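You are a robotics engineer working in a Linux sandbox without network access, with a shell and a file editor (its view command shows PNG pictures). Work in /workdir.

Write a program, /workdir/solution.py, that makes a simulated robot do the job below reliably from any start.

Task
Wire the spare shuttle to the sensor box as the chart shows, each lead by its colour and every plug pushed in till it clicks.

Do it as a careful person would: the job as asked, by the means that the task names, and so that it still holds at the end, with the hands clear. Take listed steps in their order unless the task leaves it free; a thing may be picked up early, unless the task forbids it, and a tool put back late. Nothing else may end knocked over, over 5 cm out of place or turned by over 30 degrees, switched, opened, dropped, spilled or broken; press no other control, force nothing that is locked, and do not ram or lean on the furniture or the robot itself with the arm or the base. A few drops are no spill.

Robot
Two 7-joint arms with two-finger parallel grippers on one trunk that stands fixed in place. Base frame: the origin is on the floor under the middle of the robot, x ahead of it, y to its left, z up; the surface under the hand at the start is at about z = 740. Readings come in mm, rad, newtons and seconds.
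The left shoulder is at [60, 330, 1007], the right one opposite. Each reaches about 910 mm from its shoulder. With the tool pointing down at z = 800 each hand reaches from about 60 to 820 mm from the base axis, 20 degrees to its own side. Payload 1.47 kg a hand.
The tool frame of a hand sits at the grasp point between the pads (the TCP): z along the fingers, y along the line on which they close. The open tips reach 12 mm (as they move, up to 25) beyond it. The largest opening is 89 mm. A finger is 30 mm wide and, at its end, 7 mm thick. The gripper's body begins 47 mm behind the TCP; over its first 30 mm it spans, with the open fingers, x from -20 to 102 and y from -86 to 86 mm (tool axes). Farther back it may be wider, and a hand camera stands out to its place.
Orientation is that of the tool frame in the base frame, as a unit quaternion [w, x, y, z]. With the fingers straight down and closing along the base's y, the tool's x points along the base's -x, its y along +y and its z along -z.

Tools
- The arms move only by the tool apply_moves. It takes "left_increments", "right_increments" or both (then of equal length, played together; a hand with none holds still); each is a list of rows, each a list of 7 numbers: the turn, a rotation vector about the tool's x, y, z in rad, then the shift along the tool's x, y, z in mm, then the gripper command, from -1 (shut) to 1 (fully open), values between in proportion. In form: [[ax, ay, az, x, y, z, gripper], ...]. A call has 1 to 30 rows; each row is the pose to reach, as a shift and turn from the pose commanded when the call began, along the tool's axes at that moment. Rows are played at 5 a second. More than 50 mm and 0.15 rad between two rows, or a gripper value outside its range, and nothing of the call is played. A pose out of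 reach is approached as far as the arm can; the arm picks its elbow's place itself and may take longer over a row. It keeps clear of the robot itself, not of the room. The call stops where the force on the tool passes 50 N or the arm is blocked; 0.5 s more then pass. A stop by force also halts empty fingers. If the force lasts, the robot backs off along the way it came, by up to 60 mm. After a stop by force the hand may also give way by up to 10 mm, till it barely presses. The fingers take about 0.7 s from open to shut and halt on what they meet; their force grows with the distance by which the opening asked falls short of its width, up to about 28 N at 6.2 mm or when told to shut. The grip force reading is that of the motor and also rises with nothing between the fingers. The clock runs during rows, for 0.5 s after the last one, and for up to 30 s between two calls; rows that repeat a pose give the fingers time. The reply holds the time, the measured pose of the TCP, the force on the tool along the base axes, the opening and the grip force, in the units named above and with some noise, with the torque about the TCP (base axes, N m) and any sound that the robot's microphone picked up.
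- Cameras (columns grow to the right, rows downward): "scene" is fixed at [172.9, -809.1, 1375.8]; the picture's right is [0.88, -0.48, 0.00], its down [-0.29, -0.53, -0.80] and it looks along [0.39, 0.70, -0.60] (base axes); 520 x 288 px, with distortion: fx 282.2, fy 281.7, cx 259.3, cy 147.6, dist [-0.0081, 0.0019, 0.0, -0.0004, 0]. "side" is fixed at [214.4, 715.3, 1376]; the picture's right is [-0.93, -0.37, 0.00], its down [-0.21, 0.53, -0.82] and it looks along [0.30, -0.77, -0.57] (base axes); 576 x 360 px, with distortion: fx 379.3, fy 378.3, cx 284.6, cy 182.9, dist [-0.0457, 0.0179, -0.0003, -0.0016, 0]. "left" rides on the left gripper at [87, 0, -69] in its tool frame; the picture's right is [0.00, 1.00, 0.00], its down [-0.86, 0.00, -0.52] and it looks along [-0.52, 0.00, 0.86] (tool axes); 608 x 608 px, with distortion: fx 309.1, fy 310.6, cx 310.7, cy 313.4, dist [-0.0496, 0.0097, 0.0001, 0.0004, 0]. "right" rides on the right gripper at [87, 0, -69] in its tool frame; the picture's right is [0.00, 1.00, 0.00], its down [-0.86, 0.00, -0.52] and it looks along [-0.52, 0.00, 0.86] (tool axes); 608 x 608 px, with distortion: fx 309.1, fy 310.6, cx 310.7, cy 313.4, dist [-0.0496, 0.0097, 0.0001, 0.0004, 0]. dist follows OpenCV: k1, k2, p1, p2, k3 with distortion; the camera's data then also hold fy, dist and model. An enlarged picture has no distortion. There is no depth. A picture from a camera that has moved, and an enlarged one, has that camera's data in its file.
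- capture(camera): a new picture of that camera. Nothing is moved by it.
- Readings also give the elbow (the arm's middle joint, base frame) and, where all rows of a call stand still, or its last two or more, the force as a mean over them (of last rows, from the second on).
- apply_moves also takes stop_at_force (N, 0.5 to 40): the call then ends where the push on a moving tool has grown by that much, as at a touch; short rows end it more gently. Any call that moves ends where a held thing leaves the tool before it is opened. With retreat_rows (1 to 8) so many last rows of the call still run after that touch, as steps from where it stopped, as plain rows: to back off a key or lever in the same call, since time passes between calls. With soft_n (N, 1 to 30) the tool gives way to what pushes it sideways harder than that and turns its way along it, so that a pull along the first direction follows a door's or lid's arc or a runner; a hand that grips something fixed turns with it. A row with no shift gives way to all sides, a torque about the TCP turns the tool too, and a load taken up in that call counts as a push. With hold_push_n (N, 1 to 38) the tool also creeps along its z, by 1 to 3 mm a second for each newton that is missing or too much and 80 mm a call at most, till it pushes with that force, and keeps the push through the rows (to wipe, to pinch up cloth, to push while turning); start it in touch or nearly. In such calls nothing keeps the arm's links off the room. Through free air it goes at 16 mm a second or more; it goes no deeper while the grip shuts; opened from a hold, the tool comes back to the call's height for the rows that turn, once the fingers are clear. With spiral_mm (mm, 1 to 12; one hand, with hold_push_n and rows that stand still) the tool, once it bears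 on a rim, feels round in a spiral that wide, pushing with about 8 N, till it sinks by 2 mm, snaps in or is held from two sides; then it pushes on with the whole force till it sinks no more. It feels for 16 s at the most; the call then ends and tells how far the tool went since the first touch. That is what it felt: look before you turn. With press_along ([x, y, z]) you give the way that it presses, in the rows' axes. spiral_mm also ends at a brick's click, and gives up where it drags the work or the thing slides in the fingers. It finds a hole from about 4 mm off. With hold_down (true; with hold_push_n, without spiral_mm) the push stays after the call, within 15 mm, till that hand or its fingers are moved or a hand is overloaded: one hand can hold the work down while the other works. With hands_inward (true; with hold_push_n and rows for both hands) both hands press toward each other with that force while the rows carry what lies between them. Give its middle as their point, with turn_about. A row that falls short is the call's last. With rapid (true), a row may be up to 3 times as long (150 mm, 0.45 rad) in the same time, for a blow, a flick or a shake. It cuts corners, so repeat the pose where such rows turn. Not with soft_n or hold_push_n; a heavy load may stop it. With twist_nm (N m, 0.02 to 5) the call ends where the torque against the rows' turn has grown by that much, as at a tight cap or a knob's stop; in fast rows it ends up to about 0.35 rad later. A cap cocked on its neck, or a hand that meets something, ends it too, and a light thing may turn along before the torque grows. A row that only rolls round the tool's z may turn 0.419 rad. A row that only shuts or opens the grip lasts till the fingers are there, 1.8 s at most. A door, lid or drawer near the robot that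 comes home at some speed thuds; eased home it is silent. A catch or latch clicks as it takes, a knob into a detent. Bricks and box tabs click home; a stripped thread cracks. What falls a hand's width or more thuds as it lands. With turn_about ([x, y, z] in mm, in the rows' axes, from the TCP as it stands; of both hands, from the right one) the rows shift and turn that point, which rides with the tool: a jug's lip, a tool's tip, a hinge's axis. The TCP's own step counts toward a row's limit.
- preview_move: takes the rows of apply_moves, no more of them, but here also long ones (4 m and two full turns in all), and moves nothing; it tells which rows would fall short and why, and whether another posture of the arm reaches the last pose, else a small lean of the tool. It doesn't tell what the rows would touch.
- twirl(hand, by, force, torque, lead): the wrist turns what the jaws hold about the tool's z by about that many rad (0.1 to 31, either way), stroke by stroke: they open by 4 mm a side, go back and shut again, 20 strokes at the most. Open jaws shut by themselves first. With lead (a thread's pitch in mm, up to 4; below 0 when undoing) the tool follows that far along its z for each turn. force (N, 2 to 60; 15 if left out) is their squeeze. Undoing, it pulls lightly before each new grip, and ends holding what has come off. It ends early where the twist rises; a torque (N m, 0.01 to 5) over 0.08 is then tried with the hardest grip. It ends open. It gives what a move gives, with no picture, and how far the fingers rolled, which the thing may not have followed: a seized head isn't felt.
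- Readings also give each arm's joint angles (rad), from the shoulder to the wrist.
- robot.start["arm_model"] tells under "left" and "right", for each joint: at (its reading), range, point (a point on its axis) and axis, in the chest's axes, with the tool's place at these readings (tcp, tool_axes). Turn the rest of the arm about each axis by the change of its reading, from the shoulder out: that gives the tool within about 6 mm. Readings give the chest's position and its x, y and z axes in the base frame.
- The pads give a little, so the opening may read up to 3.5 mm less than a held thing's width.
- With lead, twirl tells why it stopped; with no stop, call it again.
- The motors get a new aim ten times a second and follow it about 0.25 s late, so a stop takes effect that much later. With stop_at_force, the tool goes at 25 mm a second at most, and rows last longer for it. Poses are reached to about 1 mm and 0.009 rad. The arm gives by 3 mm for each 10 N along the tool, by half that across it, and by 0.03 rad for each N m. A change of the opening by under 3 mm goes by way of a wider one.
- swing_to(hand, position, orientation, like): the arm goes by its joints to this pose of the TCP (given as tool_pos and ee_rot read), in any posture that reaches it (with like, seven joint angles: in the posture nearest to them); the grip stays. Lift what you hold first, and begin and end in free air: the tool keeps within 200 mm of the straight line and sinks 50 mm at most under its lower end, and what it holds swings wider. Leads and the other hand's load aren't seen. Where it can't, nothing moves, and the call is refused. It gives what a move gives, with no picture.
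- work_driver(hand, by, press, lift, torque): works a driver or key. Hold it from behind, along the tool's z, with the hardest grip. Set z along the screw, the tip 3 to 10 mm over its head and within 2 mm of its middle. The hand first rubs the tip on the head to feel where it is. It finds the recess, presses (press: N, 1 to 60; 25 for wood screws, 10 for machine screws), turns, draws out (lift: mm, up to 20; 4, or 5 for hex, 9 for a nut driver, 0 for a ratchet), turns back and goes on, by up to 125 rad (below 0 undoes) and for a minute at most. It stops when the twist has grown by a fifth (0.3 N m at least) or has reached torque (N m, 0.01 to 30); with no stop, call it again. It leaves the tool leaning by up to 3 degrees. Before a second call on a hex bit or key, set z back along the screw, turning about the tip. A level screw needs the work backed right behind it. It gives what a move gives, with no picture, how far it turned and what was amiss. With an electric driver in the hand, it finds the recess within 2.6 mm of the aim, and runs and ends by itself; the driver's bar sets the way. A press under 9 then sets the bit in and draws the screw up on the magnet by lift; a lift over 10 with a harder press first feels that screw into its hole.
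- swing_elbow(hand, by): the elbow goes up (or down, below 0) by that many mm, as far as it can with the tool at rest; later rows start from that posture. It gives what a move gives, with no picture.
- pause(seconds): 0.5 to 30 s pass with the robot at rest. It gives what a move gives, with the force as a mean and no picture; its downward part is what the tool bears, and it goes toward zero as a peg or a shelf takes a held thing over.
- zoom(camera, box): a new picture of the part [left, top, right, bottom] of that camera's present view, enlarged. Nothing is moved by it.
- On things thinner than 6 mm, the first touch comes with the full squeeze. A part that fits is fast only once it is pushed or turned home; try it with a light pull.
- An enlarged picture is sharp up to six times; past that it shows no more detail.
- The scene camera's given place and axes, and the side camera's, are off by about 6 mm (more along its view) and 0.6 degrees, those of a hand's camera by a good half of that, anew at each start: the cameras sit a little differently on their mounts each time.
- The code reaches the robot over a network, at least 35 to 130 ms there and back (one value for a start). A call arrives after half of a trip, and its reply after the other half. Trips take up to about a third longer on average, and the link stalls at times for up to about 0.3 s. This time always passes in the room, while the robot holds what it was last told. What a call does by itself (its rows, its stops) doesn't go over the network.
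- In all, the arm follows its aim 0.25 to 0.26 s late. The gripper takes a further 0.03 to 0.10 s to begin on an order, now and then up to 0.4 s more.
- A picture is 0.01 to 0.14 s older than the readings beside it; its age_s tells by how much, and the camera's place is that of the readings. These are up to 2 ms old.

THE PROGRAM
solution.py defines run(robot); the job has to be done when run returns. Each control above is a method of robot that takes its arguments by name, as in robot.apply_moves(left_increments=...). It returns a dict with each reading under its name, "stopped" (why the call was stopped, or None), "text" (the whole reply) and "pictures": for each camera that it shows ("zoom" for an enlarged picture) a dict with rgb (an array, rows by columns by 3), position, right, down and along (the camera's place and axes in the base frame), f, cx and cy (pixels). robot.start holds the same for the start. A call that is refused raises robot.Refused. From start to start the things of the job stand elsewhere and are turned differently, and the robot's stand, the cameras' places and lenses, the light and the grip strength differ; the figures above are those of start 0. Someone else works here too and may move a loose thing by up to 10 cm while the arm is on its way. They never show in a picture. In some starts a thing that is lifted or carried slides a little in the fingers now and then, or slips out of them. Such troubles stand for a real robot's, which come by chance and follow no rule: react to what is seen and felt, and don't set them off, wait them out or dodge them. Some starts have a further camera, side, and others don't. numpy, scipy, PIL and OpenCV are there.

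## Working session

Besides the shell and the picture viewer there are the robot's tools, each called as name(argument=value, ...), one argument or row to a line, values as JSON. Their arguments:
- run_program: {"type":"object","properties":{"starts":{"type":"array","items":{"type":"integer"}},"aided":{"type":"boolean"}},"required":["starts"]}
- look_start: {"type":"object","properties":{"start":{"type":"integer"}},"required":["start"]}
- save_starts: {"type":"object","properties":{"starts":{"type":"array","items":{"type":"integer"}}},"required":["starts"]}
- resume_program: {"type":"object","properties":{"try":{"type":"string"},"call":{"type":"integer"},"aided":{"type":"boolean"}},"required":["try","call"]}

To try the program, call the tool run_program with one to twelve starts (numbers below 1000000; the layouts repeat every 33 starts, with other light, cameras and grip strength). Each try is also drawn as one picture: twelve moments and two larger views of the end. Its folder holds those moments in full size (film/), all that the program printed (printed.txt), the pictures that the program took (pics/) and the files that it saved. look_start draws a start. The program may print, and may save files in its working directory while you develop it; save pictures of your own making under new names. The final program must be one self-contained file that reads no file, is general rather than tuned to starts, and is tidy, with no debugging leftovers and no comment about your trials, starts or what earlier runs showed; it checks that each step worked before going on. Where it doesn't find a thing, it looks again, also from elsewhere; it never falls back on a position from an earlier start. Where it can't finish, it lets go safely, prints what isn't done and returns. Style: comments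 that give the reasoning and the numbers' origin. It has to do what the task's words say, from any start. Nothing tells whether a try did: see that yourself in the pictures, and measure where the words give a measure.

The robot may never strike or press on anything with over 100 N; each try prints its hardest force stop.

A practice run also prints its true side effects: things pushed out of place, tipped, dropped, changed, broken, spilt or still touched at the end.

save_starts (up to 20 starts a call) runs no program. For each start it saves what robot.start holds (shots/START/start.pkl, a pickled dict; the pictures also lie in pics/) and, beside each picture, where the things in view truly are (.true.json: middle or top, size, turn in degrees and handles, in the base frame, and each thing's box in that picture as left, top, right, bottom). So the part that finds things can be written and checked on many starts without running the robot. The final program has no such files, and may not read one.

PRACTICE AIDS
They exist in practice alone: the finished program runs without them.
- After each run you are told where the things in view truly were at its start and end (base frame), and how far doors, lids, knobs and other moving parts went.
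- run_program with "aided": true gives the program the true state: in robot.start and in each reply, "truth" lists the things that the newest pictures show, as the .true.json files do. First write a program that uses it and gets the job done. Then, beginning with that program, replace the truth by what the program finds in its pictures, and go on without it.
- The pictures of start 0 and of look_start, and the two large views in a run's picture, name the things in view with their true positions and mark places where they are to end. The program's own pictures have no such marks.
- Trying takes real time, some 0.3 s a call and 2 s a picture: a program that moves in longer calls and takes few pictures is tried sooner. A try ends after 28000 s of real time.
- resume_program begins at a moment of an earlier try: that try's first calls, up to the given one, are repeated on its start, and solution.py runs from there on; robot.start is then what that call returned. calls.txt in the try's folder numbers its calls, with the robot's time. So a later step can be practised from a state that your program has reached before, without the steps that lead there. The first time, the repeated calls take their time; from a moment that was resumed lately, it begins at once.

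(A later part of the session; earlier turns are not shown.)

View /workdir/dev/g.png

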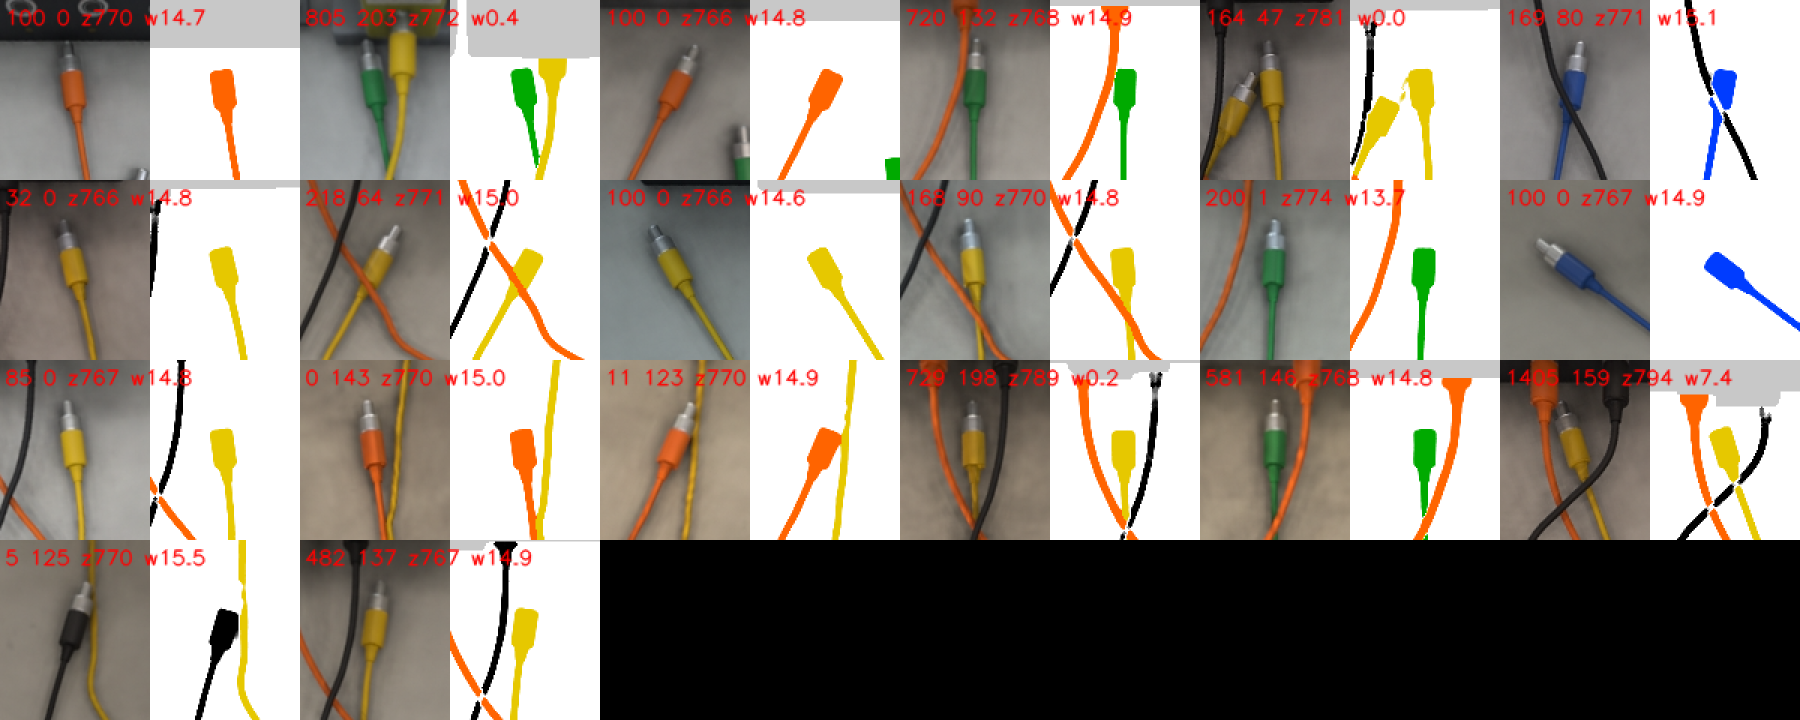

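```bash
cd /workdir && wc -l src/*.py dev/hooks.py && cat mk.sh && cat src/a_geom.py
```

```text
  293 src/a_geom.py
  105 src/b_bench.py
   69 src/bb_chart.py
  145 src/c_see.py
   28 src/cc_held.py
  158 src/d_plan.py
  356 src/e_job.py
   35 dev/hooks.py
 1189 total
cd /workdir; cat src/*.py dev/hooks.py > solution.py; python3 -m pyflakes solution.py 2>/dev/null | head; python3 -m py_compile solution.py
import itertools
from dataclasses import dataclass

import cv2
import numpy as np
from PIL import Image, ImageDraw, ImageFont
from scipy import ndimage
from scipy.optimize import least_squares, linear_sum_assignment
from scipy.spatial.transform import Rotation

UP = np.array([0.0, 0.0, 1.0])
SIDES = {"left": 1, "right": -1}

TABLE_Z = 740.0
SOCKET_Z = TABLE_Z + 40.0
CAMERA_AT = np.array([87.0, 0.0, -69.0])
CAMERA_AXES = np.array([[0, 1, 0], [-0.8557, 0, -0.5175], [-0.5175, 0, 0.8557]]).T
FIXTURES = {
    "box": {"1": 80, "2": 40, "3": 0, "4": -40, "5": -80},
    "valve": {"VALVE OUT": 300, "VALVE BACK": 200},
    "shuttle": {"HOME SENSOR": -195, "PART SENSOR": -275, "END SENSOR": -355},
}
FIXTURE_SPANS = [(-125, 125), (160, 345), (-415, -145)]
PLUG_Z = TABLE_Z + 7.4
HUES = {"yellow": (50, 16, 0.76), "orange": (14, 20, 0.74), "green": (137, 40, 0.54), "blue": (221, 35, 0.63)}
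COLOURS = (*HUES, "black")
PLUG_MATCH = 0.5
PLUG_RADIUS = 7.5
COLLAR_END = 20.0
RING_MATCH = 0.72
PIN_DEPTH = 11.5
TABLE_DEPTH = 340.0
CABLE_LENGTH = 450.0
CABLE_RADIUS = 2.4
TOUCH_Z = TABLE_Z + 25
CARRY_Z = 832.0
LOOK_Z = 900.0
PICK_OPENING = 24.0
GRIP_BEHIND = 2.5
TIP_AHEAD = 33.5
LEAST_ROOM = 0.1
ALOFT = 150.0
SPECK = 10.0
ALONG_ROW = {name: v for fixture in FIXTURES.values() for name, v in fixture.items()}


class Trouble(Exception):
    """A step did not work; the text says what was seen or felt."""


def heading(yaw):
    return np.array([np.cos(yaw), np.sin(yaw), 0.0])


def leftward(yaw):
    return np.array([-np.sin(yaw), np.cos(yaw), 0.0])


def wrap(angle):
    return (angle + np.pi) % (2 * np.pi) - np.pi


def tool_axes(yaw=0.0, pitch=0.0, roll=0.0):
    """Fingers down and the camera behind them; a pitch swings the fingers forward."""
    return Rotation.from_euler("ZYX", [yaw, -pitch, roll]).as_matrix() @ np.diag([-1.0, 1.0, -1.0])


class View:
    """A picture with its camera; `mount` corrects the camera's place (turn, then shift, camera axes)."""

    def __init__(self, picture, mount=None):
        self.rgb = picture["rgb"]
        self.given = (np.array(picture["position"], float),
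                      np.array([picture["right"], picture["down"], picture["along"]], float).T)
        self.focal = np.array([picture["f"], picture.get("fy", picture["f"])])
        self.centre = np.array([picture["cx"], picture["cy"]])
        self.dist = np.array(picture.get("dist", np.zeros(5)), float)
        self.set_mount(np.zeros(6) if mount is None else mount)

    def set_mount(self, mount):
        place, axes = self.given
        self.place = place + axes @ mount[3:]
        self.axes = axes @ Rotation.from_rotvec(mount[:3]).as_matrix()

    def project(self, points):
        q = (points - self.place) @ self.axes
        depth = np.maximum(q[..., 2], 1.0)
        x, y = np.clip(q[..., 0] / depth, -2, 2), np.clip(q[..., 1] / depth, -2, 2)
        k1, k2, p1, p2, _ = self.dist
        r2 = x * x + y * y
        radial = 1 + k1 * r2 + k2 * r2 * r2
        u = x * radial + 2 * p1 * x * y + p2 * (r2 + 2 * x * x)
        v = y * radial + p1 * (r2 + 2 * y * y) + 2 * p2 * x * y
        return np.stack([u, v], -1) * self.focal + self.centre

    def clear_part(self):
        """1 in the part of a hand's plain picture that its own open fingers leave free."""
        part = np.zeros(self.rgb.shape[:2], np.float32)
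        part[1:350, 1:-1] = 1
        part[350:500, 215:400] = 1
        return part

    def sample(self, points, image=None):
        """The image at a 2-d grid of points in the room; black outside the picture."""
        uv = self.project(points).astype(np.float32)
        return cv2.remap(self.rgb if image is None else image, uv[..., 0], uv[..., 1], cv2.INTER_LINEAR)


class Kinematics:
    """One arm's joints, from the robot's own model, to choose postures before moving."""

    def __init__(self, start, side):
        model = start["arm_model"][side]
        chest, origin = np.array(start["chest axes"]).T, np.array(start["chest position"])
        self.sign = SIDES[side]
        self.zero, self.range = np.array(model["at"]), np.array(model["range"])
        self.points = np.array(model["point"]) @ chest.T + origin
        self.axes = np.array(model["axis"]) @ chest.T
        self.tcp, self.tool = chest @ model["tcp"] + origin, chest @ np.array(model["tool_axes"]).T

    def forward(self, q):
        turns = Rotation.from_rotvec(self.axes * (q - self.zero)[:, None]).as_matrix()
        rot, shift, points, axes = np.eye(3), np.zeros(3), [], []
        for turn, point, axis in zip(turns, self.points, self.axes):
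            points.append(rot @ point + shift)
            axes.append(rot @ axis)
            shift = shift + rot @ (point - turn @ point)
            rot = rot @ turn
        return rot @ self.tcp + shift, rot @ self.tool, np.array(points), np.array(axes)

    def swivel(self, elbow, wrist):
        """How far the elbow leans outward, about the line from the shoulder to the wrist."""
        line = wrist - self.points[0]
        line = line / np.linalg.norm(line, axis=-1, keepdims=True)
        up = UP - line * line[..., 2:]
        out = self.sign * np.cross(up, line)
        arm = elbow - self.points[0]
        return np.arctan2((arm * out).sum(-1), (arm * up).sum(-1))

    def inverse(self, place, axes, swivel):
        """Joint angles for a pose with the elbow up and leaning so far out, or None.

        The last angle is left unwrapped, near -pi, where its dead zone is."""
        dx, dy = place[:2] - self.points[0][:2]
        azimuth = np.arctan2(dy, dx)
        yaw = np.arctan2(-axes[0, 1], axes[1, 1])
        q = np.array([-self.sign * azimuth - swivel, 0.7, 1.2 * swivel, 1.8, -swivel, 1.0,
                      -np.pi + self.sign * wrap(yaw - azimuth) + 0.6 * swivel])
        for _ in range(30):
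            tcp, tool, points, joints = self.forward(q)
            lean = self.swivel(points[3], points[4])
            error = np.r_[(place - tcp) / 300, Rotation.from_matrix(axes @ tool.T).as_rotvec(), swivel - lean]
            if np.abs(error).max() < 2e-3:
                return q
            order = np.arange(7)[:, None]
            elbows = points[3] + 1e-4 * np.cross(joints, points[3] - points) * (order < 3)
            wrists = points[4] + 1e-4 * np.cross(joints, points[4] - points) * (order < 4)
            jacobian = np.vstack([np.cross(joints, tcp - points).T / 300, joints.T,
                                  (self.swivel(elbows, wrists) - lean) / 1e-4])
            step = jacobian.T @ np.linalg.solve(jacobian @ jacobian.T + 1e-4 * np.eye(7), error)
            q = q + step * min(1.0, 0.4 / np.abs(step).max())
        return None

    def posture(self, place, axes, winding=0):
        """The best posture for a pose and its room to the joint limits (rad); (None, -1) if there is none."""
        best = (None, -1.0)
        for swivel in ((0.7, 1.1), (0.0, -0.45))[winding]:
            q = self.inverse(np.asarray(place, float), axes, swivel)
            if q is None:
                break
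            q[6] += 2 * np.pi * winding
            room = min((q - self.range[:, 0]).min(), (self.range[:, 1] - q).min(), (q[3] - 0.7) / 2)
            if room > best[1]:
                best = (q, room)
            if room > 0.25:
                break
        return best


class Arm:
    """Moves one hand to poses in the base frame and keeps its newest readings."""

    def __init__(self, robot, side):
        self.robot, self.side, self.sign = robot, side, SIDES[side]
        self.kinematics = Kinematics(robot.start, side)
        self.mount = np.zeros(6)
        self.opening = 89.0
        self.pops = 0
        self.parking = (np.array([380.0, self.sign * 430, 1050]), tool_axes(self.sign * 0.5))
        self.read(robot.start)
        self.aim_axes = self.axes

    def read(self, reply):
        key = self.side + "_"
        w, x, y, z = reply[key + "ee_rot"]
        self.place = np.array(reply[key + "tool_pos"], float)
        self.axes = Rotation.from_quat([x, y, z, w]).as_matrix()
        self.force = np.array(reply.get(key + "mean force", reply[key + "ft_force"]), float)
        self.width = reply[key + "gripper_width"]
        self.joints = np.array(reply[key + "joint angles"])
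        self.heard = reply.get("heard") or ""
        self.pops += "pop" in self.heard
        self.reply = reply

    def play(self, poses, rest=0, **options):
        """Play (shift, axes) pairs as rows, shifts being in base axes; then `rest` still rows."""
        grip = float(np.clip(self.opening / 44.5 - 1, -1, 1))
        rows = [[*map(float, Rotation.from_matrix(self.aim_axes.T @ axes).as_rotvec()),
                 *map(float, self.aim_axes.T @ shift), grip] for shift, axes in poses]
        rows += rows[-1:] * rest
        self.read(self.robot.apply_moves(**{self.side + "_increments": rows}, **options))
        # Rows count from the commanded pose; after a turn that fell short only the measured one is known.
        short = Rotation.from_matrix(poses[-1][1].T @ self.axes).magnitude() > 0.02
        self.aim_axes = self.axes if short else poses[-1][1]
        return self.reply["stopped"]

    def path(self, places, axes=None, step=40.0, turn_step=0.12):
        """Rows along straight lines through places; the turn is spread over the longest leg."""
        axes = self.aim_axes if axes is None else axes
        turn = Rotation.from_matrix(self.aim_axes.T @ axes).as_rotvec()
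        corners = np.array([self.place, *places], float) - self.place
        lengths = np.linalg.norm(np.diff(corners, axis=0), axis=1)
        poses = []
        for leg, length in enumerate(lengths):
            turning = leg == lengths.argmax()
            count = int(np.ceil(max(length / step, turning * np.linalg.norm(turn) / turn_step, 1)))
            for t in np.arange(1, count + 1) / count:
                share = t if turning else float(leg > lengths.argmax())
                poses.append((corners[leg] + t * (corners[leg + 1] - corners[leg]),
                              self.aim_axes @ Rotation.from_rotvec(share * turn).as_matrix()))
        return poses

    def move(self, *places, axes=None, opening=None, step=40.0, rest=1, **options):
        if opening is not None:
            self.opening = opening
        poses = self.path(places or [self.place], axes, step)
        while True:
            now, poses = poses[:30 - rest], poses[30 - rest:]
            stopped = self.play(now, 0 if poses else rest, **options)
            if stopped or not poses:
                return stopped
            poses = [(shift - now[-1][0], turned) for shift, turned in poses]

    def swing(self, place, axes, joints):
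        x, y, z, w = Rotation.from_matrix(axes).as_quat()
        try:
            self.read(self.robot.swing_to(hand=self.side, position=[*map(float, place)], like=[*map(float, joints)],
                                          orientation=[float(v) for v in (w, x, y, z)]))
        except self.robot.Refused:
            return False
        self.aim_axes = axes
        if self.reply["stopped"]:
            raise Trouble(f"the {self.side} arm was stopped on its way: {self.reply['stopped']}")
        return True

    def travel(self, place, axes, winding=None):
        """Go through free air to a pose, in the given winding of the wrist or else the roomier one."""
        postures = [self.kinematics.posture(place, axes, w) for w in ((0, 1) if winding is None else (winding,))]
        joints, room = postures[0] if postures[0][1] > LEAST_ROOM else max(postures, key=lambda p: p[1])
        if room < 0.02:
            raise Trouble(f"the {self.side} arm can't reach {np.round(place)}")
        # Winding the wrist round sweeps the hand's camera in a wide circle: that is done high up.
        rewinds = abs(joints[6] - self.joints[6]) > 2.5
        if rewinds and min(place[2], self.place[2]) < 950:
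            self.rise()
            high = np.r_[place[:2], max(place[2], 1000)]
            over, room = self.kinematics.posture(high, axes, winding=int(joints[6] > 0))
            if room > 0.02:
                self.swing(high, axes, over)
        if not self.swing(place, axes, joints):
            self.rise()
            self.swing(*self.parking, self.kinematics.posture(*self.parking)[0])
            if not self.swing(place, axes, joints):
                raise Trouble(f"the {self.side} arm finds no way to {np.round(place)}")

    def rise(self):
        if self.place[2] < 990:
            self.move(np.r_[self.place[:2], 1000])

    def park(self):
        if np.linalg.norm(self.place - self.parking[0]) > 5:
            self.travel(*self.parking, winding=0)

    def look(self, box=None):
        if box is None:
            return View(self.robot.capture(camera=self.side)["pictures"][self.side], self.mount)
        return View(self.robot.zoom(camera=self.side, box=[int(v) for v in box])["pictures"]["zoom"], self.mount)


def viewpoint(target, distance, axes):
    """Where the TCP has to be for the camera to see a point a little above its picture's middle."""
    sight = axes @ CAMERA_AXES @ np.array([0.0, -0.2, 0.98])
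    return target - distance * sight - axes @ CAMERA_AT
```

```bash
cd /workdir && cat src/b_bench.py src/bb_chart.py
```

```text
# ---------------------------------------------------------------- the bench and the cameras' mounts

class Bench:
    """The row of sockets: `middle` is that of port 3, `yaw` the heading along which plugs go in."""

    def __init__(self, middle, yaw):
        self.middle, self.yaw = middle, yaw
        self.inward, self.left = heading(yaw), leftward(yaw)

    def point(self, before=0.0, left=0.0, z=SOCKET_Z):
        return self.middle - before * self.inward + left * self.left + (z - SOCKET_Z) * UP

    def socket(self, name):
        return self.point(left=ALONG_ROW[name])

    def clearance(self, points):
        """How far points (x, y) are from the box, the valve and the shuttle; 0 on or behind them."""
        offset = points[..., :2] - self.middle[:2]
        before, left = -offset @ self.inward[:2], offset @ self.left[:2]
        beside = np.min([np.maximum(low - left, left - high) for low, high in FIXTURE_SPANS], axis=0)
        return np.hypot(np.maximum(before, 0), np.maximum(beside, 0))


def ring_evidence(view, xs, ys):
    """For each place at socket height, how much it looks like a bright ring round a dark hole."""
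    grey = view.rgb.min(2).astype(np.float32)
    grid = np.stack(np.broadcast_arrays(xs[:, None], ys[None, :], SOCKET_Z), -1)
    spokes = [np.array([0, np.cos(a), np.sin(a)]) for a in np.arange(8) * np.pi / 4]
    ring = np.array([view.sample(grid + 7 * spoke, grey) for spoke in spokes])
    outside = np.array([view.sample(grid + 12 * spoke, grey) for spoke in spokes])
    weakest = np.sort(ring - np.maximum(outside, view.sample(grid, grey)), 0)[:4].mean(0)
    return np.clip(weakest / (ring.mean(0) + 20), 0, None)


def find_row(views):
    """The evidence for the likeliest place of the row of sockets, and that place, to about 10 mm."""
    cell = 2.0
    xs, ys = np.arange(400, 860, cell), np.arange(-700, 700, cell)
    maps = [ndimage.maximum_filter(ring_evidence(view, xs, ys), 3) for view in views]
    best = (0.0, None)
    for yaw in np.radians(np.arange(-15, 15.1, 0.5)):
        total = 0
        for evidence in maps:
            shifts = [np.round(-v * leftward(yaw)[:2] / cell).astype(int) for v in ALONG_ROW.values()]
            summed = sum(np.roll(evidence, shift, (0, 1)) for shift in shifts)
            total = total + cv2.GaussianBlur(cv2.dilate(summed, np.ones((7, 7))), (0, 0), 1.5)
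        i, j = np.unravel_index(total.argmax(), total.shape)
        if total[i, j] > best[0]:
            best = (total[i, j], Bench(np.array([xs[i], ys[j], SOCKET_Z]), yaw))
    return best


def find_ring(view, near, yaw, reach):
    """The middle of a socket's ring within `reach` mm of a place, in its upright face, and the match (0..1)."""
    cell = 0.25
    t = np.arange(-10, 10.01, cell)
    radius = np.hypot(*np.meshgrid(t, t))
    ring = cv2.GaussianBlur(((radius > 5.6) & (radius < 8.3)).astype(np.float32), (0, 0), 2)
    t = np.arange(-10 - reach, 10.01 + reach, cell)
    face = view.sample(near + t[None, :, None] * leftward(yaw) + t[:, None, None] * UP)
    match = cv2.matchTemplate(face.min(2).astype(np.float32), ring, cv2.TM_CCOEFF_NORMED)
    _, score, _, (j, i) = cv2.minMaxLoc(match)
    if not (0 < i < len(match) - 1 and 0 < j < len(match) - 1):
        return near, 0.0
    across = (j + peak_offset(match[i, j - 1:j + 2])) * cell - reach
    up = (i + peak_offset(match[i - 1:i + 2, j])) * cell - reach
    return near + across * leftward(yaw) + up * UP, score


def peak_offset(three):
    before, top, after = three
    return 0.5 * (before - after) / min(before - 2 * top + after, -1e-9)


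def adjust(views, bench, reach):
    """Fit both cameras' mounts and the bench's place to the rings seen in (side, view) pairs.

    Returns the mounts, the bench and whether the fit can be trusted."""
    sightings = []
    for side, view in views:
        rings = [(left, *find_ring(view, bench.point(left=left), bench.yaw, reach)) for left in ALONG_ROW.values()]
        rings = [(left, *view.project(point)) for left, point, score in rings if score > RING_MATCH]
        if rings:
            sightings.append((side, view, np.array(rings)))

    def unpack(x):
        return {"left": x[:6], "right": x[6:12]}, Bench(bench.middle + [x[12], x[13], 0], bench.yaw + x[14])

    def residuals(x):
        mounts, moved = unpack(x)
        errors = [0.2 * x / spread]
        for side, view, rings in sightings:
            view.set_mount(mounts[side])
            errors.append((view.project(moved.point(left=rings[:, :1])) - rings[:, 1:]).ravel())
        return np.concatenate(errors)

    spread = np.r_[np.tile([0.006] * 3 + [4.0] * 3, 2), 30, 30, 0.1]
    fit = least_squares(residuals, np.zeros(15), loss="soft_l1", f_scale=0.3, x_scale=spread)
    mounts, moved = unpack(fit.x)
    for side, view in views:
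        view.set_mount(mounts[side])
    enough = all(sum(len(rings) for hand, _, rings in sightings if hand == side) >= 12 for side in SIDES)
    return mounts, moved, enough and np.median(np.abs(fit.fun[15:])) < 0.5


# ---------------------------------------------------------------- the chart

def lettering(ink):
    """An inked area stretched to a fixed size and blurred, so that different typefaces can be compared."""
    rows, columns = np.nonzero(ink > 0.5)
    if len(rows) < 10:
        return np.zeros(24 * 160)
    ink = ink[rows.min():rows.max() + 1, columns.min():columns.max() + 1].astype(np.float32)
    ink = cv2.GaussianBlur(cv2.resize(ink, (160, 24), interpolation=cv2.INTER_AREA), (0, 0), 1.5).ravel()
    return (ink - ink.mean()) / (np.linalg.norm(ink - ink.mean()) + 1e-6)


def written(text):
    """A text as the chart would print it, in a plain bold typeface."""
    page = Image.new("L", (600, 90))
    ImageDraw.Draw(page).text((5, 5), text, 255, ImageFont.load_default(60), stroke_width=1)
    return lettering(np.array(page) / 255)


def best_match(likeness, names):
    """One name for each row, by the best total likeness; None unless each row's own favourite is that name."""
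    _, columns = linear_sum_assignment(-likeness)
    return [names[k] for k in columns] if (columns == likeness.argmax(1)).all() else None


def chart_frames(rgb):
    """Corners (clockwise from the top left) of the five frames round the names in an upright picture."""
    grey = cv2.cvtColor(rgb, cv2.COLOR_RGB2GRAY).astype(np.float32)
    paper = cv2.morphologyEx(grey, cv2.MORPH_CLOSE, np.ones((15, 15)))
    contours, family = cv2.findContours((grey < 0.86 * paper).astype(np.uint8), cv2.RETR_CCOMP, cv2.CHAIN_APPROX_NONE)
    frames = []
    for contour, (_, _, _, parent) in zip(contours, family[0] if contours else []):
        hull = cv2.convexHull(contour)[:, 0].astype(np.float32)
        corners = hull[[(hull @ way).argmax() for way in ([-1, -2], [1, -2], [1, 2], [-1, 2])]]
        width, height = np.linalg.norm(corners[1] - corners[0]), np.linalg.norm(corners[3] - corners[0])
        if parent >= 0 and width > 40 and 3 < width / (height + 1) < 8 and (
                cv2.contourArea(corners) > 0.85 * cv2.contourArea(hull)):
            frames.append(corners)
    stacks = [[other for other in frames if np.abs(other - frame)[:, 0].max() < 0.4 * np.ptp(frame[:, 0])]
              for frame in frames]
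    stacks = [stack for stack in stacks if len(stack) == 5]
    return np.array(sorted(stacks[0], key=lambda corners: corners[0, 1])) if stacks else None


def read_chart(picture):
    """{colour: (port, far socket)} from a hand's picture of the chart, or None if it can't be read for sure."""
    rgb = np.ascontiguousarray(picture[::-1, ::-1])  # the hand's camera sees the bench upside down
    frames = chart_frames(rgb)
    if frames is None:
        return None
    # Seen square on, at 100 pixels to a row: the end of the lead's sketch, then the framed name.
    square = [[[100, top], [480, top], [480, top + 74], [100, top + 74]] for top in 13 + 100 * np.arange(5)]
    warp, _ = cv2.findHomography(frames.reshape(-1, 2), np.float32(square).reshape(-1, 2))
    page = cv2.warpPerspective(rgb, warp, (500, 500), flags=cv2.INTER_CUBIC).astype(np.float32)
    names, colours = [], []
    for row in page.reshape(5, 100, -1, 3):
        row = row / np.percentile(row[:, 100:480], 75, axis=(0, 1))
        ink = 1 - row[24:76, 111:469].mean(2)
        names.append(lettering(ink / np.percentile(ink, 97)))
        end = row[56:74, 45:75]
        shares = [layer.mean() for layer in colour_layers(end).values()]
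        colours.append(shares + [(end.max(2) < 0.5).mean() * (1 - sum(shares))])
    far_names = [name for name in ALONG_ROW if not name.isdigit()]
    colours = best_match(np.array(colours), COLOURS)
    names = best_match(np.array(names) @ np.array([written(name) for name in far_names]).T, far_names)
    # The rows are those of ports 1 to 5, from the top.
    return colours and names and {colour: (port, name) for port, colour, name in zip("12345", colours, names)}
```

```bash
cd /workdir && cat src/c_see.py src/cc_held.py src/d_plan.py
```

```text
# ---------------------------------------------------------------- the leads on the table

def ramp(value, zero, one):
    return np.clip((value - zero) / (one - zero), 0, 1)


def lattice(*ranges):
    """All combinations of some lists of numbers, one to a row."""
    return np.stack(np.meshgrid(*ranges, indexing="ij"), -1).reshape(-1, len(ranges))


def rectangle(back, front, inner, outer, cell=1.5):
    """Points (ahead, to the left) that fill a strip on either side of an axis."""
    def span(a, b):
        return np.linspace(a, b, int(np.ceil((b - a) / cell)) + 1)
    return lattice(span(back, front), np.unique(np.r_[span(inner, outer), -span(inner, outer)]))


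def placed(points, place, yaw):
    """Points (ahead, to the left) as x, y in the room, for one pose or for arrays of them."""
    cos, sin = np.cos(yaw)[..., None], np.sin(yaw)[..., None]
    ahead, left = points.T
    return np.asarray(place)[..., None, :2] + np.stack([cos * ahead - sin * left, sin * ahead + cos * left], -1)


def colour_layers(image):
    """How much each pixel of an image, divided by its white, shows each of the four bright colours."""
    hue, saturation, value = cv2.split(cv2.cvtColor(image.astype(np.float32), cv2.COLOR_RGB2HSV))
    lit = ramp(saturation * value, 0.08, 0.16)
    return {colour: lit * ramp(saturation / full, 0.4, 0.65) * (np.abs(wrap(np.radians(hue - middle))) < np.radians(spread))
            for colour, (middle, spread, full) in HUES.items()}


@dataclass(eq=False)
class Plug:
    """A loose plug: the middle of its coloured body (x, y), where it points, and the run of its cable."""
    colour: str
    place: np.ndarray
    yaw: float
    score: float
    table: "TableMap"
    cable: np.ndarray

    def points(self, shape):
        return placed(shape, self.place, self.yaw)

    def line(self):
        """Points along the middle of the plug and of its cable."""
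        return np.vstack([self.points(rectangle(-16, 30, 0, 0, cell=4)), self.cable[:, :2]])


def distinct(plugs):
    """Of several sightings of one plug, keep the surest."""
    kept = []
    for plug in sorted(plugs, key=lambda plug: -plug.score):
        if all(np.linalg.norm(plug.place - other.place) > 12 for other in kept):
            kept.append(plug)
    return kept


class TableMap:
    """The table from above, a pixel to the millimetre: where each lead's colour is seen."""

    BODY = rectangle(-9, 9, 0, 6)
    TAIL = np.vstack([rectangle(-20, -13, 0, 2.5), rectangle(-31, -23, 0, 1)])
    FLANKS = np.vstack([rectangle(-10, 10, 9.5, 11), rectangle(-22, -15, 7, 8.5)])
    NOSE = np.vstack([rectangle(13.5, 20, 0, 6), rectangle(21, 30, 0, 3)])

    def __init__(self, view, bench, centre, reach):
        self.bench, self.eye, self.low = bench, view.place, np.asarray(centre[:2]) - reach
        sides = [np.arange(2 * half) for half in reach]
        self.points = self.low + lattice(*sides).reshape(len(sides[0]), -1, 2)
        grid = np.dstack([self.points, np.full(self.points.shape[:2], PLUG_Z - 2)])
        inside = (view.sample(grid, view.clear_part()) > 0.99) & (bench.clearance(self.points) > 6)
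        # Most of what is seen is the grey table, which gives the picture's white.
        image = view.sample(grid).astype(np.float32) * inside[..., None]
        self.white = np.median(image[inside], axis=0)
        image /= self.white
        # Black is what is much darker than the table right round it; wide dark areas (the floor) are not.
        table = cv2.morphologyEx(cv2.blur(image.min(2), (3, 3)), cv2.MORPH_CLOSE, np.ones((35, 35)))
        self.seen = (inside & (table > 0.45)).astype(np.float32)
        self.layers = {colour: layer * self.seen for colour, layer in colour_layers(image).items()}
        bright = cv2.dilate(sum(self.layers.values()), np.ones((3, 3)))
        black = ramp(image.max(2) / (table + 0.01), 0.6, 0.45) * (1 - bright) * self.seen
        # The shadows along other plugs are as dark, but not 4 mm wide.
        black = cv2.morphologyEx(black, cv2.MORPH_OPEN, cv2.getStructuringElement(cv2.MORPH_CROSS, (3, 3)))
        patches, count = ndimage.label(black > 0.15)
        areas = ndimage.sum_labels(black, patches, np.arange(count + 1))
        self.layers["black"] = black * (areas > 70)[patches] * (patches > 0)

    def at(self, layer, points):
        index = np.moveaxis(points - self.low, -1, 0)
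        return ndimage.map_coordinates(layer, index, order=1, mode="constant", output=np.float32)

    def foreign(self, colour):
        return np.max([layer for other, layer in self.layers.items() if other != colour], axis=0)

    def plugs(self, colour):
        """The loose plugs of one colour, the surest first."""
        own = self.layers[colour]
        likely = np.maximum(own, 0.7 * self.foreign(colour))

        def score(poses):
            body, tail, flanks, nose = (self.at(layer, placed(part, poses, poses[:, 2])).mean(-1) for layer, part in (
                (likely, self.BODY), (likely, self.TAIL), (own, self.FLANKS), (own, self.NOSE)))
            return body ** 3 * (0.5 + 0.5 * tail) * (1 - 0.7 * flanks) * (1 - nose)

        # A 15 mm body fills most of a 15 mm square, the 5 mm cable a third of it.
        bulk = cv2.GaussianBlur(cv2.blur(own, (13, 13)), (0, 0), 2)
        peaks = (bulk == ndimage.maximum_filter(bulk, 9)) & (bulk > 0.45)
        found = []
        for start in self.points[peaks][np.argsort(-bulk[peaks])[:12]]:
            pose = np.r_[start, 0.0]
            for shifts, turns in (([-4, 0, 4], np.arange(0, 360, 12)), (np.arange(-3, 3.1, 1.5), np.arange(-9, 10, 3)),
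                                  (np.arange(-1, 1.1, 0.5), np.arange(-3, 3.1, 1))):
                poses = pose + lattice(shifts, shifts, np.radians(turns))
                scores = score(poses)
                pose = poses[scores > scores.max() - 0.005].mean(0) if len(turns) < 10 else poses[scores.argmax()]
            place, yaw = pose[:2], wrap(pose[2])
            # Seen from above, a seated plug looks like one that lies with its nose inside the box.
            if scores.max() > PLUG_MATCH and self.bench.clearance(place + 22 * heading(yaw)[:2]) > 0:
                found.append(Plug(colour, place, yaw, scores.max(), self, self.trace(colour, place - 20 * heading(yaw)[:2], yaw)))
        return distinct(found)

    def trace(self, colour, place, yaw):
        """Follow a cable back from a place, in 4 mm steps, as rows of x, y and the heading towards its plug."""
        own = self.layers[colour]
        # 1 where the colour shows, -1 on bare table, 0 where it could be hidden.
        evidence = own - (1 - own) * (1 - self.foreign(colour)) * self.seen
        turns = np.radians(np.arange(-30, 31, 3))
        probe = rectangle(-14, -2, 0, 1, cell=1)
        run = [place]
        while len(run) < 64 and self.at(self.seen, place[None])[0] > 0.5:
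            scores = self.at(evidence, placed(probe, place, yaw + turns)).mean(-1) - 0.6 * turns ** 2
            if scores.max() < -0.4:
                break
            yaw += turns[scores.argmax()]
            place = place - 4 * heading(yaw)[:2]
            run.append(place)
        if len(run) < 2:
            return np.array([[*place, yaw]])
        dx, dy = ndimage.uniform_filter1d(-np.gradient(run, axis=0), 5, axis=0, mode="nearest").T
        return np.c_[run, np.unwrap(np.arctan2(dy, dx))]


# ---------------------------------------------------------------- a plug in the hand or in a socket

def plug_skin(view, tip, forward, behind):
    """The upper side of a plug, unrolled: a row for each distance behind its tip."""
    side = np.cross(UP, forward)
    around = np.radians(np.arange(-50, 51, 4))[:, None]
    return view.sample(tip - behind[:, None, None] * forward + PLUG_RADIUS * (np.cos(around) * UP + np.sin(around) * side))


def colour_share(pixels, colour):
    """The share of some pixels, divided by their white, that have a lead's colour."""
    layers = colour_layers(pixels)
    if colour == "black":
        return np.mean((pixels.max(2) < 0.6) * (1 - sum(layers.values())))
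    return layers[colour].mean()


def collar_shift(view, tip, forward):
    """How much farther forward than expected a held plug is, by the edge between its body and its bright collar."""
    behind = np.arange(COLLAR_END - 14, COLLAR_END + 14, 0.1)
    skin = np.log(plug_skin(view, tip, forward, behind).min(2) + 12.0).mean(1)
    # A step from bright to dark, with a collar's length of bright before it and dark body after it.
    sharp = -ndimage.gaussian_filter1d(skin, 2, order=1)
    broad = np.convolve(np.pad(skin, 60, "edge"), np.r_[-np.ones(60), 0, np.ones(60)] / 60, "valid")
    best = np.argmax(np.maximum(sharp, 0) * np.maximum(broad, 0))
    return COLLAR_END - behind[best], broad[best]


# ---------------------------------------------------------------- what to do next

@dataclass
class Scene:
    """What a survey shows: the loose plugs, and the colour in each socket that is filled."""
    plugs: list
    filled: dict


class Surroundings:
    """What is in the way of the fingers near one lead, on one map."""

    def __init__(self, table, scene, plug):
        self.table, self.own, self.foreign = table, table.layers[plug.colour], table.foreign(plug.colour)
        bench = table.bench
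        self.tall = np.zeros_like(self.own)
        for name, colour in scene.filled.items():
            socket = bench.socket(name)[:2]
            if colour != plug.colour:
                aloft = np.linalg.norm(table.points - socket, axis=-1) < ALOFT
                self.tall = np.maximum(self.tall, table.layers[colour] * aloft)
            self.block(socket, bench.yaw, [(0, 11), (-45, 11), (-65, 3), (-65, -3), (-45, -11), (0, -11)])
        for other in scene.plugs:
            if other is not plug:
                self.block(other.place, other.yaw, [(30, 3), (20, 6), (-11, 6), (-11, -6), (20, -6), (30, -3)])

    def block(self, place, yaw, outline):
        corners = placed(np.array(outline, float), place, yaw) - self.table.low
        cv2.fillConvexPoly(self.tall, np.round(corners[:, ::-1]).astype(np.int32), 1.0)

    def area(self, layer, place, yaw, *strip):
        """Square millimetres of a layer within a strip (back, front, inner, outer) about some poses."""
        back, front, inner, outer = strip
        share = self.table.at(layer, placed(rectangle(*strip), place, yaw)).mean(-1)
        return share * (front - back) * 2 * (outer - inner)

    def hand_fits(self, place, yaw):
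        """The hand's body (54 x 124 mm, lower than the top of the box at a pick) stays off the fixtures."""
        return self.table.bench.clearance(placed(rectangle(-27, 27, 0, 62, cell=14), place, yaw)).min(-1) > 3

    def on_plug(self, place, yaw):
        """For a grip on a plug with its body here: how much lies on it or stands near, and how much lies beside it."""
        across = self.area(self.foreign, place, yaw, -20, 18, 0, 7) + self.area(self.foreign, place, yaw, 18, 29, 0, 3)
        tall = self.area(self.tall, place, yaw, -20, 21, 0, 24) + self.area(self.tall, place, yaw, 21, 38, 0, 7)
        beside = self.area(np.maximum(self.own, self.foreign), place, yaw, -19, 14, 10.5, 20)
        return across + tall + 100 * ~self.hand_fits(place, yaw), beside

    def on_cable(self, place, yaw):
        """How much is in the way of a grip on the cable here."""
        unseen = self.area(1 - self.own, place, yaw, -12, 12, 0, 1)
        return (np.maximum(unseen - 15, 0) + self.area(self.foreign, place, yaw, -18, 18, 0, 18)
                + self.area(self.own, place, yaw, -18, 18, 8, 18) + self.area(self.tall, place, yaw, -20, 24, 0, 23)
                + 100 * ~self.hand_fits(place, yaw))


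def nearness(line, plug, far, near):
    """1 if a line of points comes within `near` of a plug's middle line, 0 if it stays `far` away."""
    if not len(line):
        return 0.0
    axis = plug.points(rectangle(-18, 26, 0, 0, cell=4))
    return float(ramp(np.linalg.norm(line[:, None] - axis, axis=-1).min(), far, near))


def cover(bench, socket, partner, plug):
    """How badly the half of a wired lead that hangs from `socket` would cover a loose plug (0..1)."""
    angle = np.linspace(0, np.pi / 2, 30)
    before = np.r_[0, 10, 20, 30 + 180 * np.sin(angle)]
    left = ALONG_ROW[socket] + (ALONG_ROW[partner] - ALONG_ROW[socket]) / 2 * np.r_[0, 0, 0, 1 - np.cos(angle)]
    line = bench.point(before[:, None], left[:, None])[:, :2]
    return max(nearness(line[before < ALOFT], plug, 50, 25), 0.7 * nearness(line, plug, 35, 12))


def lies_on(upper, lower):
    """Whether the lead of one plug lies on that of another: where they meet, the lower one's colour breaks off."""
    def gaps(plug):
        line = plug.line()
        line = ndimage.zoom(line[np.r_[7:0:-1, 13:len(line)]], (3, 1), order=1)
        table = plug.table
        return line[(table.at(table.layers[plug.colour], line) < 0.4) & (table.at(table.seen, line) > 0.9)]

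    def within(points, others, distance):
        return (np.linalg.norm(points[:, None] - others, axis=-1) < distance).any(1)

    hidden = gaps(lower)
    hidden = hidden[within(hidden, upper.line(), 5)]
    # Black also fades where it passes over a bright colour; then that one breaks off as well.
    return bool((~within(hidden, gaps(upper), 6) | (upper.colour == "black")).any())


def next_lead(scene, bench, wiring):
    """The colour to wire now: the first of the order in which the leads get least in each other's way."""
    loose = {colour: [plug for plug in scene.plugs if plug.colour == colour] for colour in COLOURS}
    loose = {colour: plugs for colour, plugs in loose.items() if plugs}

    def harm(first, later):
        ends = wiring[first]
        covering = sum(cover(bench, socket, partner, plug) for socket, partner in (ends, ends[::-1])
                       for plug in loose[later] if socket not in scene.filled)
        pairs = list(itertools.product(loose[first], loose[later]))
        crowding = max(0.3 * nearness(other.line(), plug, 24, 18) + nearness(other.line(), plug, 8, 5)
                       for plug, other in pairs)
        dragging = 0.8 * any(lies_on(other, plug) for plug, other in pairs)
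        half_done = 0.1 * any(socket in scene.filled for socket in wiring[later])
        return covering + crowding + dragging + half_done

    harms = {pair: harm(*pair) for pair in itertools.permutations(loose, 2)}
    order = min(itertools.permutations(loose), key=lambda order: sum(map(harms.get, itertools.combinations(order, 2))))
    DEBUG("order", order, {k: round(v, 1) for k, v in harms.items() if v > 0.15})
    return order[0]


def next_end(scene, bench, colour, ends):
    """The plug of a lead to put in now, and its socket."""
    plugs = [plug for plug in scene.plugs if plug.colour == colour]
    sockets = sorted((name for name in ends if name not in scene.filled), key=ALONG_ROW.get)
    if len(plugs) == 1:
        return plugs[0], min(sockets, key=lambda name: np.linalg.norm(bench.socket(name)[:2] - plugs[0].place))
    # The right end goes to the right socket, so that the cable gets no curl. The way it bends tells which that is.
    plugs.sort(key=lambda plug: plug.place @ bench.left[:2] + 100 * (plug.cable[-1, 2] - plug.cable[0, 2]))

    def drawback(k):
        plug, other = plugs[k], plugs[1 - k]
        spread = (bench.socket(sockets[k])[:2] - other.place) @ bench.left[:2] * (2 * k - 1)
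        hindered = Surroundings(plug.table, scene, plug).on_plug(plug.place, plug.yaw)[0] > SPECK
        # The loose end stays easiest to pick if the ends are left about as far apart as the cable likes to lie.
        return abs(spread - 200) / 200 + 1.5 * (spread < 70) + 0.5 * hindered + cover(bench, sockets[k], sockets[1 - k], other)

    k = min((0, 1), key=drawback)
    return plugs[k], sockets[k]


def pulls(scene, plug, around, spot, tether):
    """Ways to pull a plug into the open by a spot of its cable, the best first.

    Each is (where the hand goes, the heading it turns to, where the plug's body ends up)."""
    bench, grip = plug.table.bench, spot[:2]
    length = np.linalg.norm(plug.place - grip)
    distances, turns = lattice(length + np.arange(40, 200, 15), np.radians(np.arange(-90, 91, 10))).T
    yaws = np.arctan2(*(plug.place - grip)[::-1]) + turns
    ways = np.c_[np.cos(yaws), np.sin(yaws)]
    goals = plug.place - distances[:, None] * ways
    bodies = goals + length * ways
    margin = np.array([[0, 0], [12, 0], [-12, 0], [0, 10], [0, -10]])
    still = Surroundings(plug.table, scene, plug)
    still.own = np.zeros_like(still.own)
    hindrance, beside = still.on_plug(placed(margin, bodies, yaws), np.repeat(yaws[:, None], len(margin), 1))
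    share = np.linspace(0.2, 1, 8)[:, None, None]
    route, route_yaws = grip + share * (goals - grip), spot[2] + share[..., 0] * wrap(yaws - spot[2])
    swept = around.area(around.tall, route, route_yaws, -18, 18, 0, 18).max(0) + 100 * ~around.hand_fits(route, route_yaws).all(0)
    before = (bench.middle[:2] - np.array([goals, bodies])) @ bench.inward[:2]
    overhang = np.maximum(before[0] - (TABLE_DEPTH - 60), 0) + np.maximum(before[1] - (TABLE_DEPTH - 110), 0)
    taut = 0 if tether is None else np.maximum(np.linalg.norm(goals - tether, axis=1) + length + 30 - CABLE_LENGTH, 0)
    costs = (2 * np.tanh(hindrance / 30).mean(1) + 0.3 * np.tanh(beside / 30).mean(1) + 2 * np.tanh(swept / 30)
             + overhang / 60 + taut / 15 + np.linalg.norm(goals - grip, axis=1) / 300
             + 0.25 * np.abs(wrap(yaws - spot[2])) + 0.25 * np.abs(wrap(yaws - bench.yaw)))
    return [(costs[k], goals[k], wrap(yaws[k]), bodies[k]) for k in np.argsort(costs)]
```

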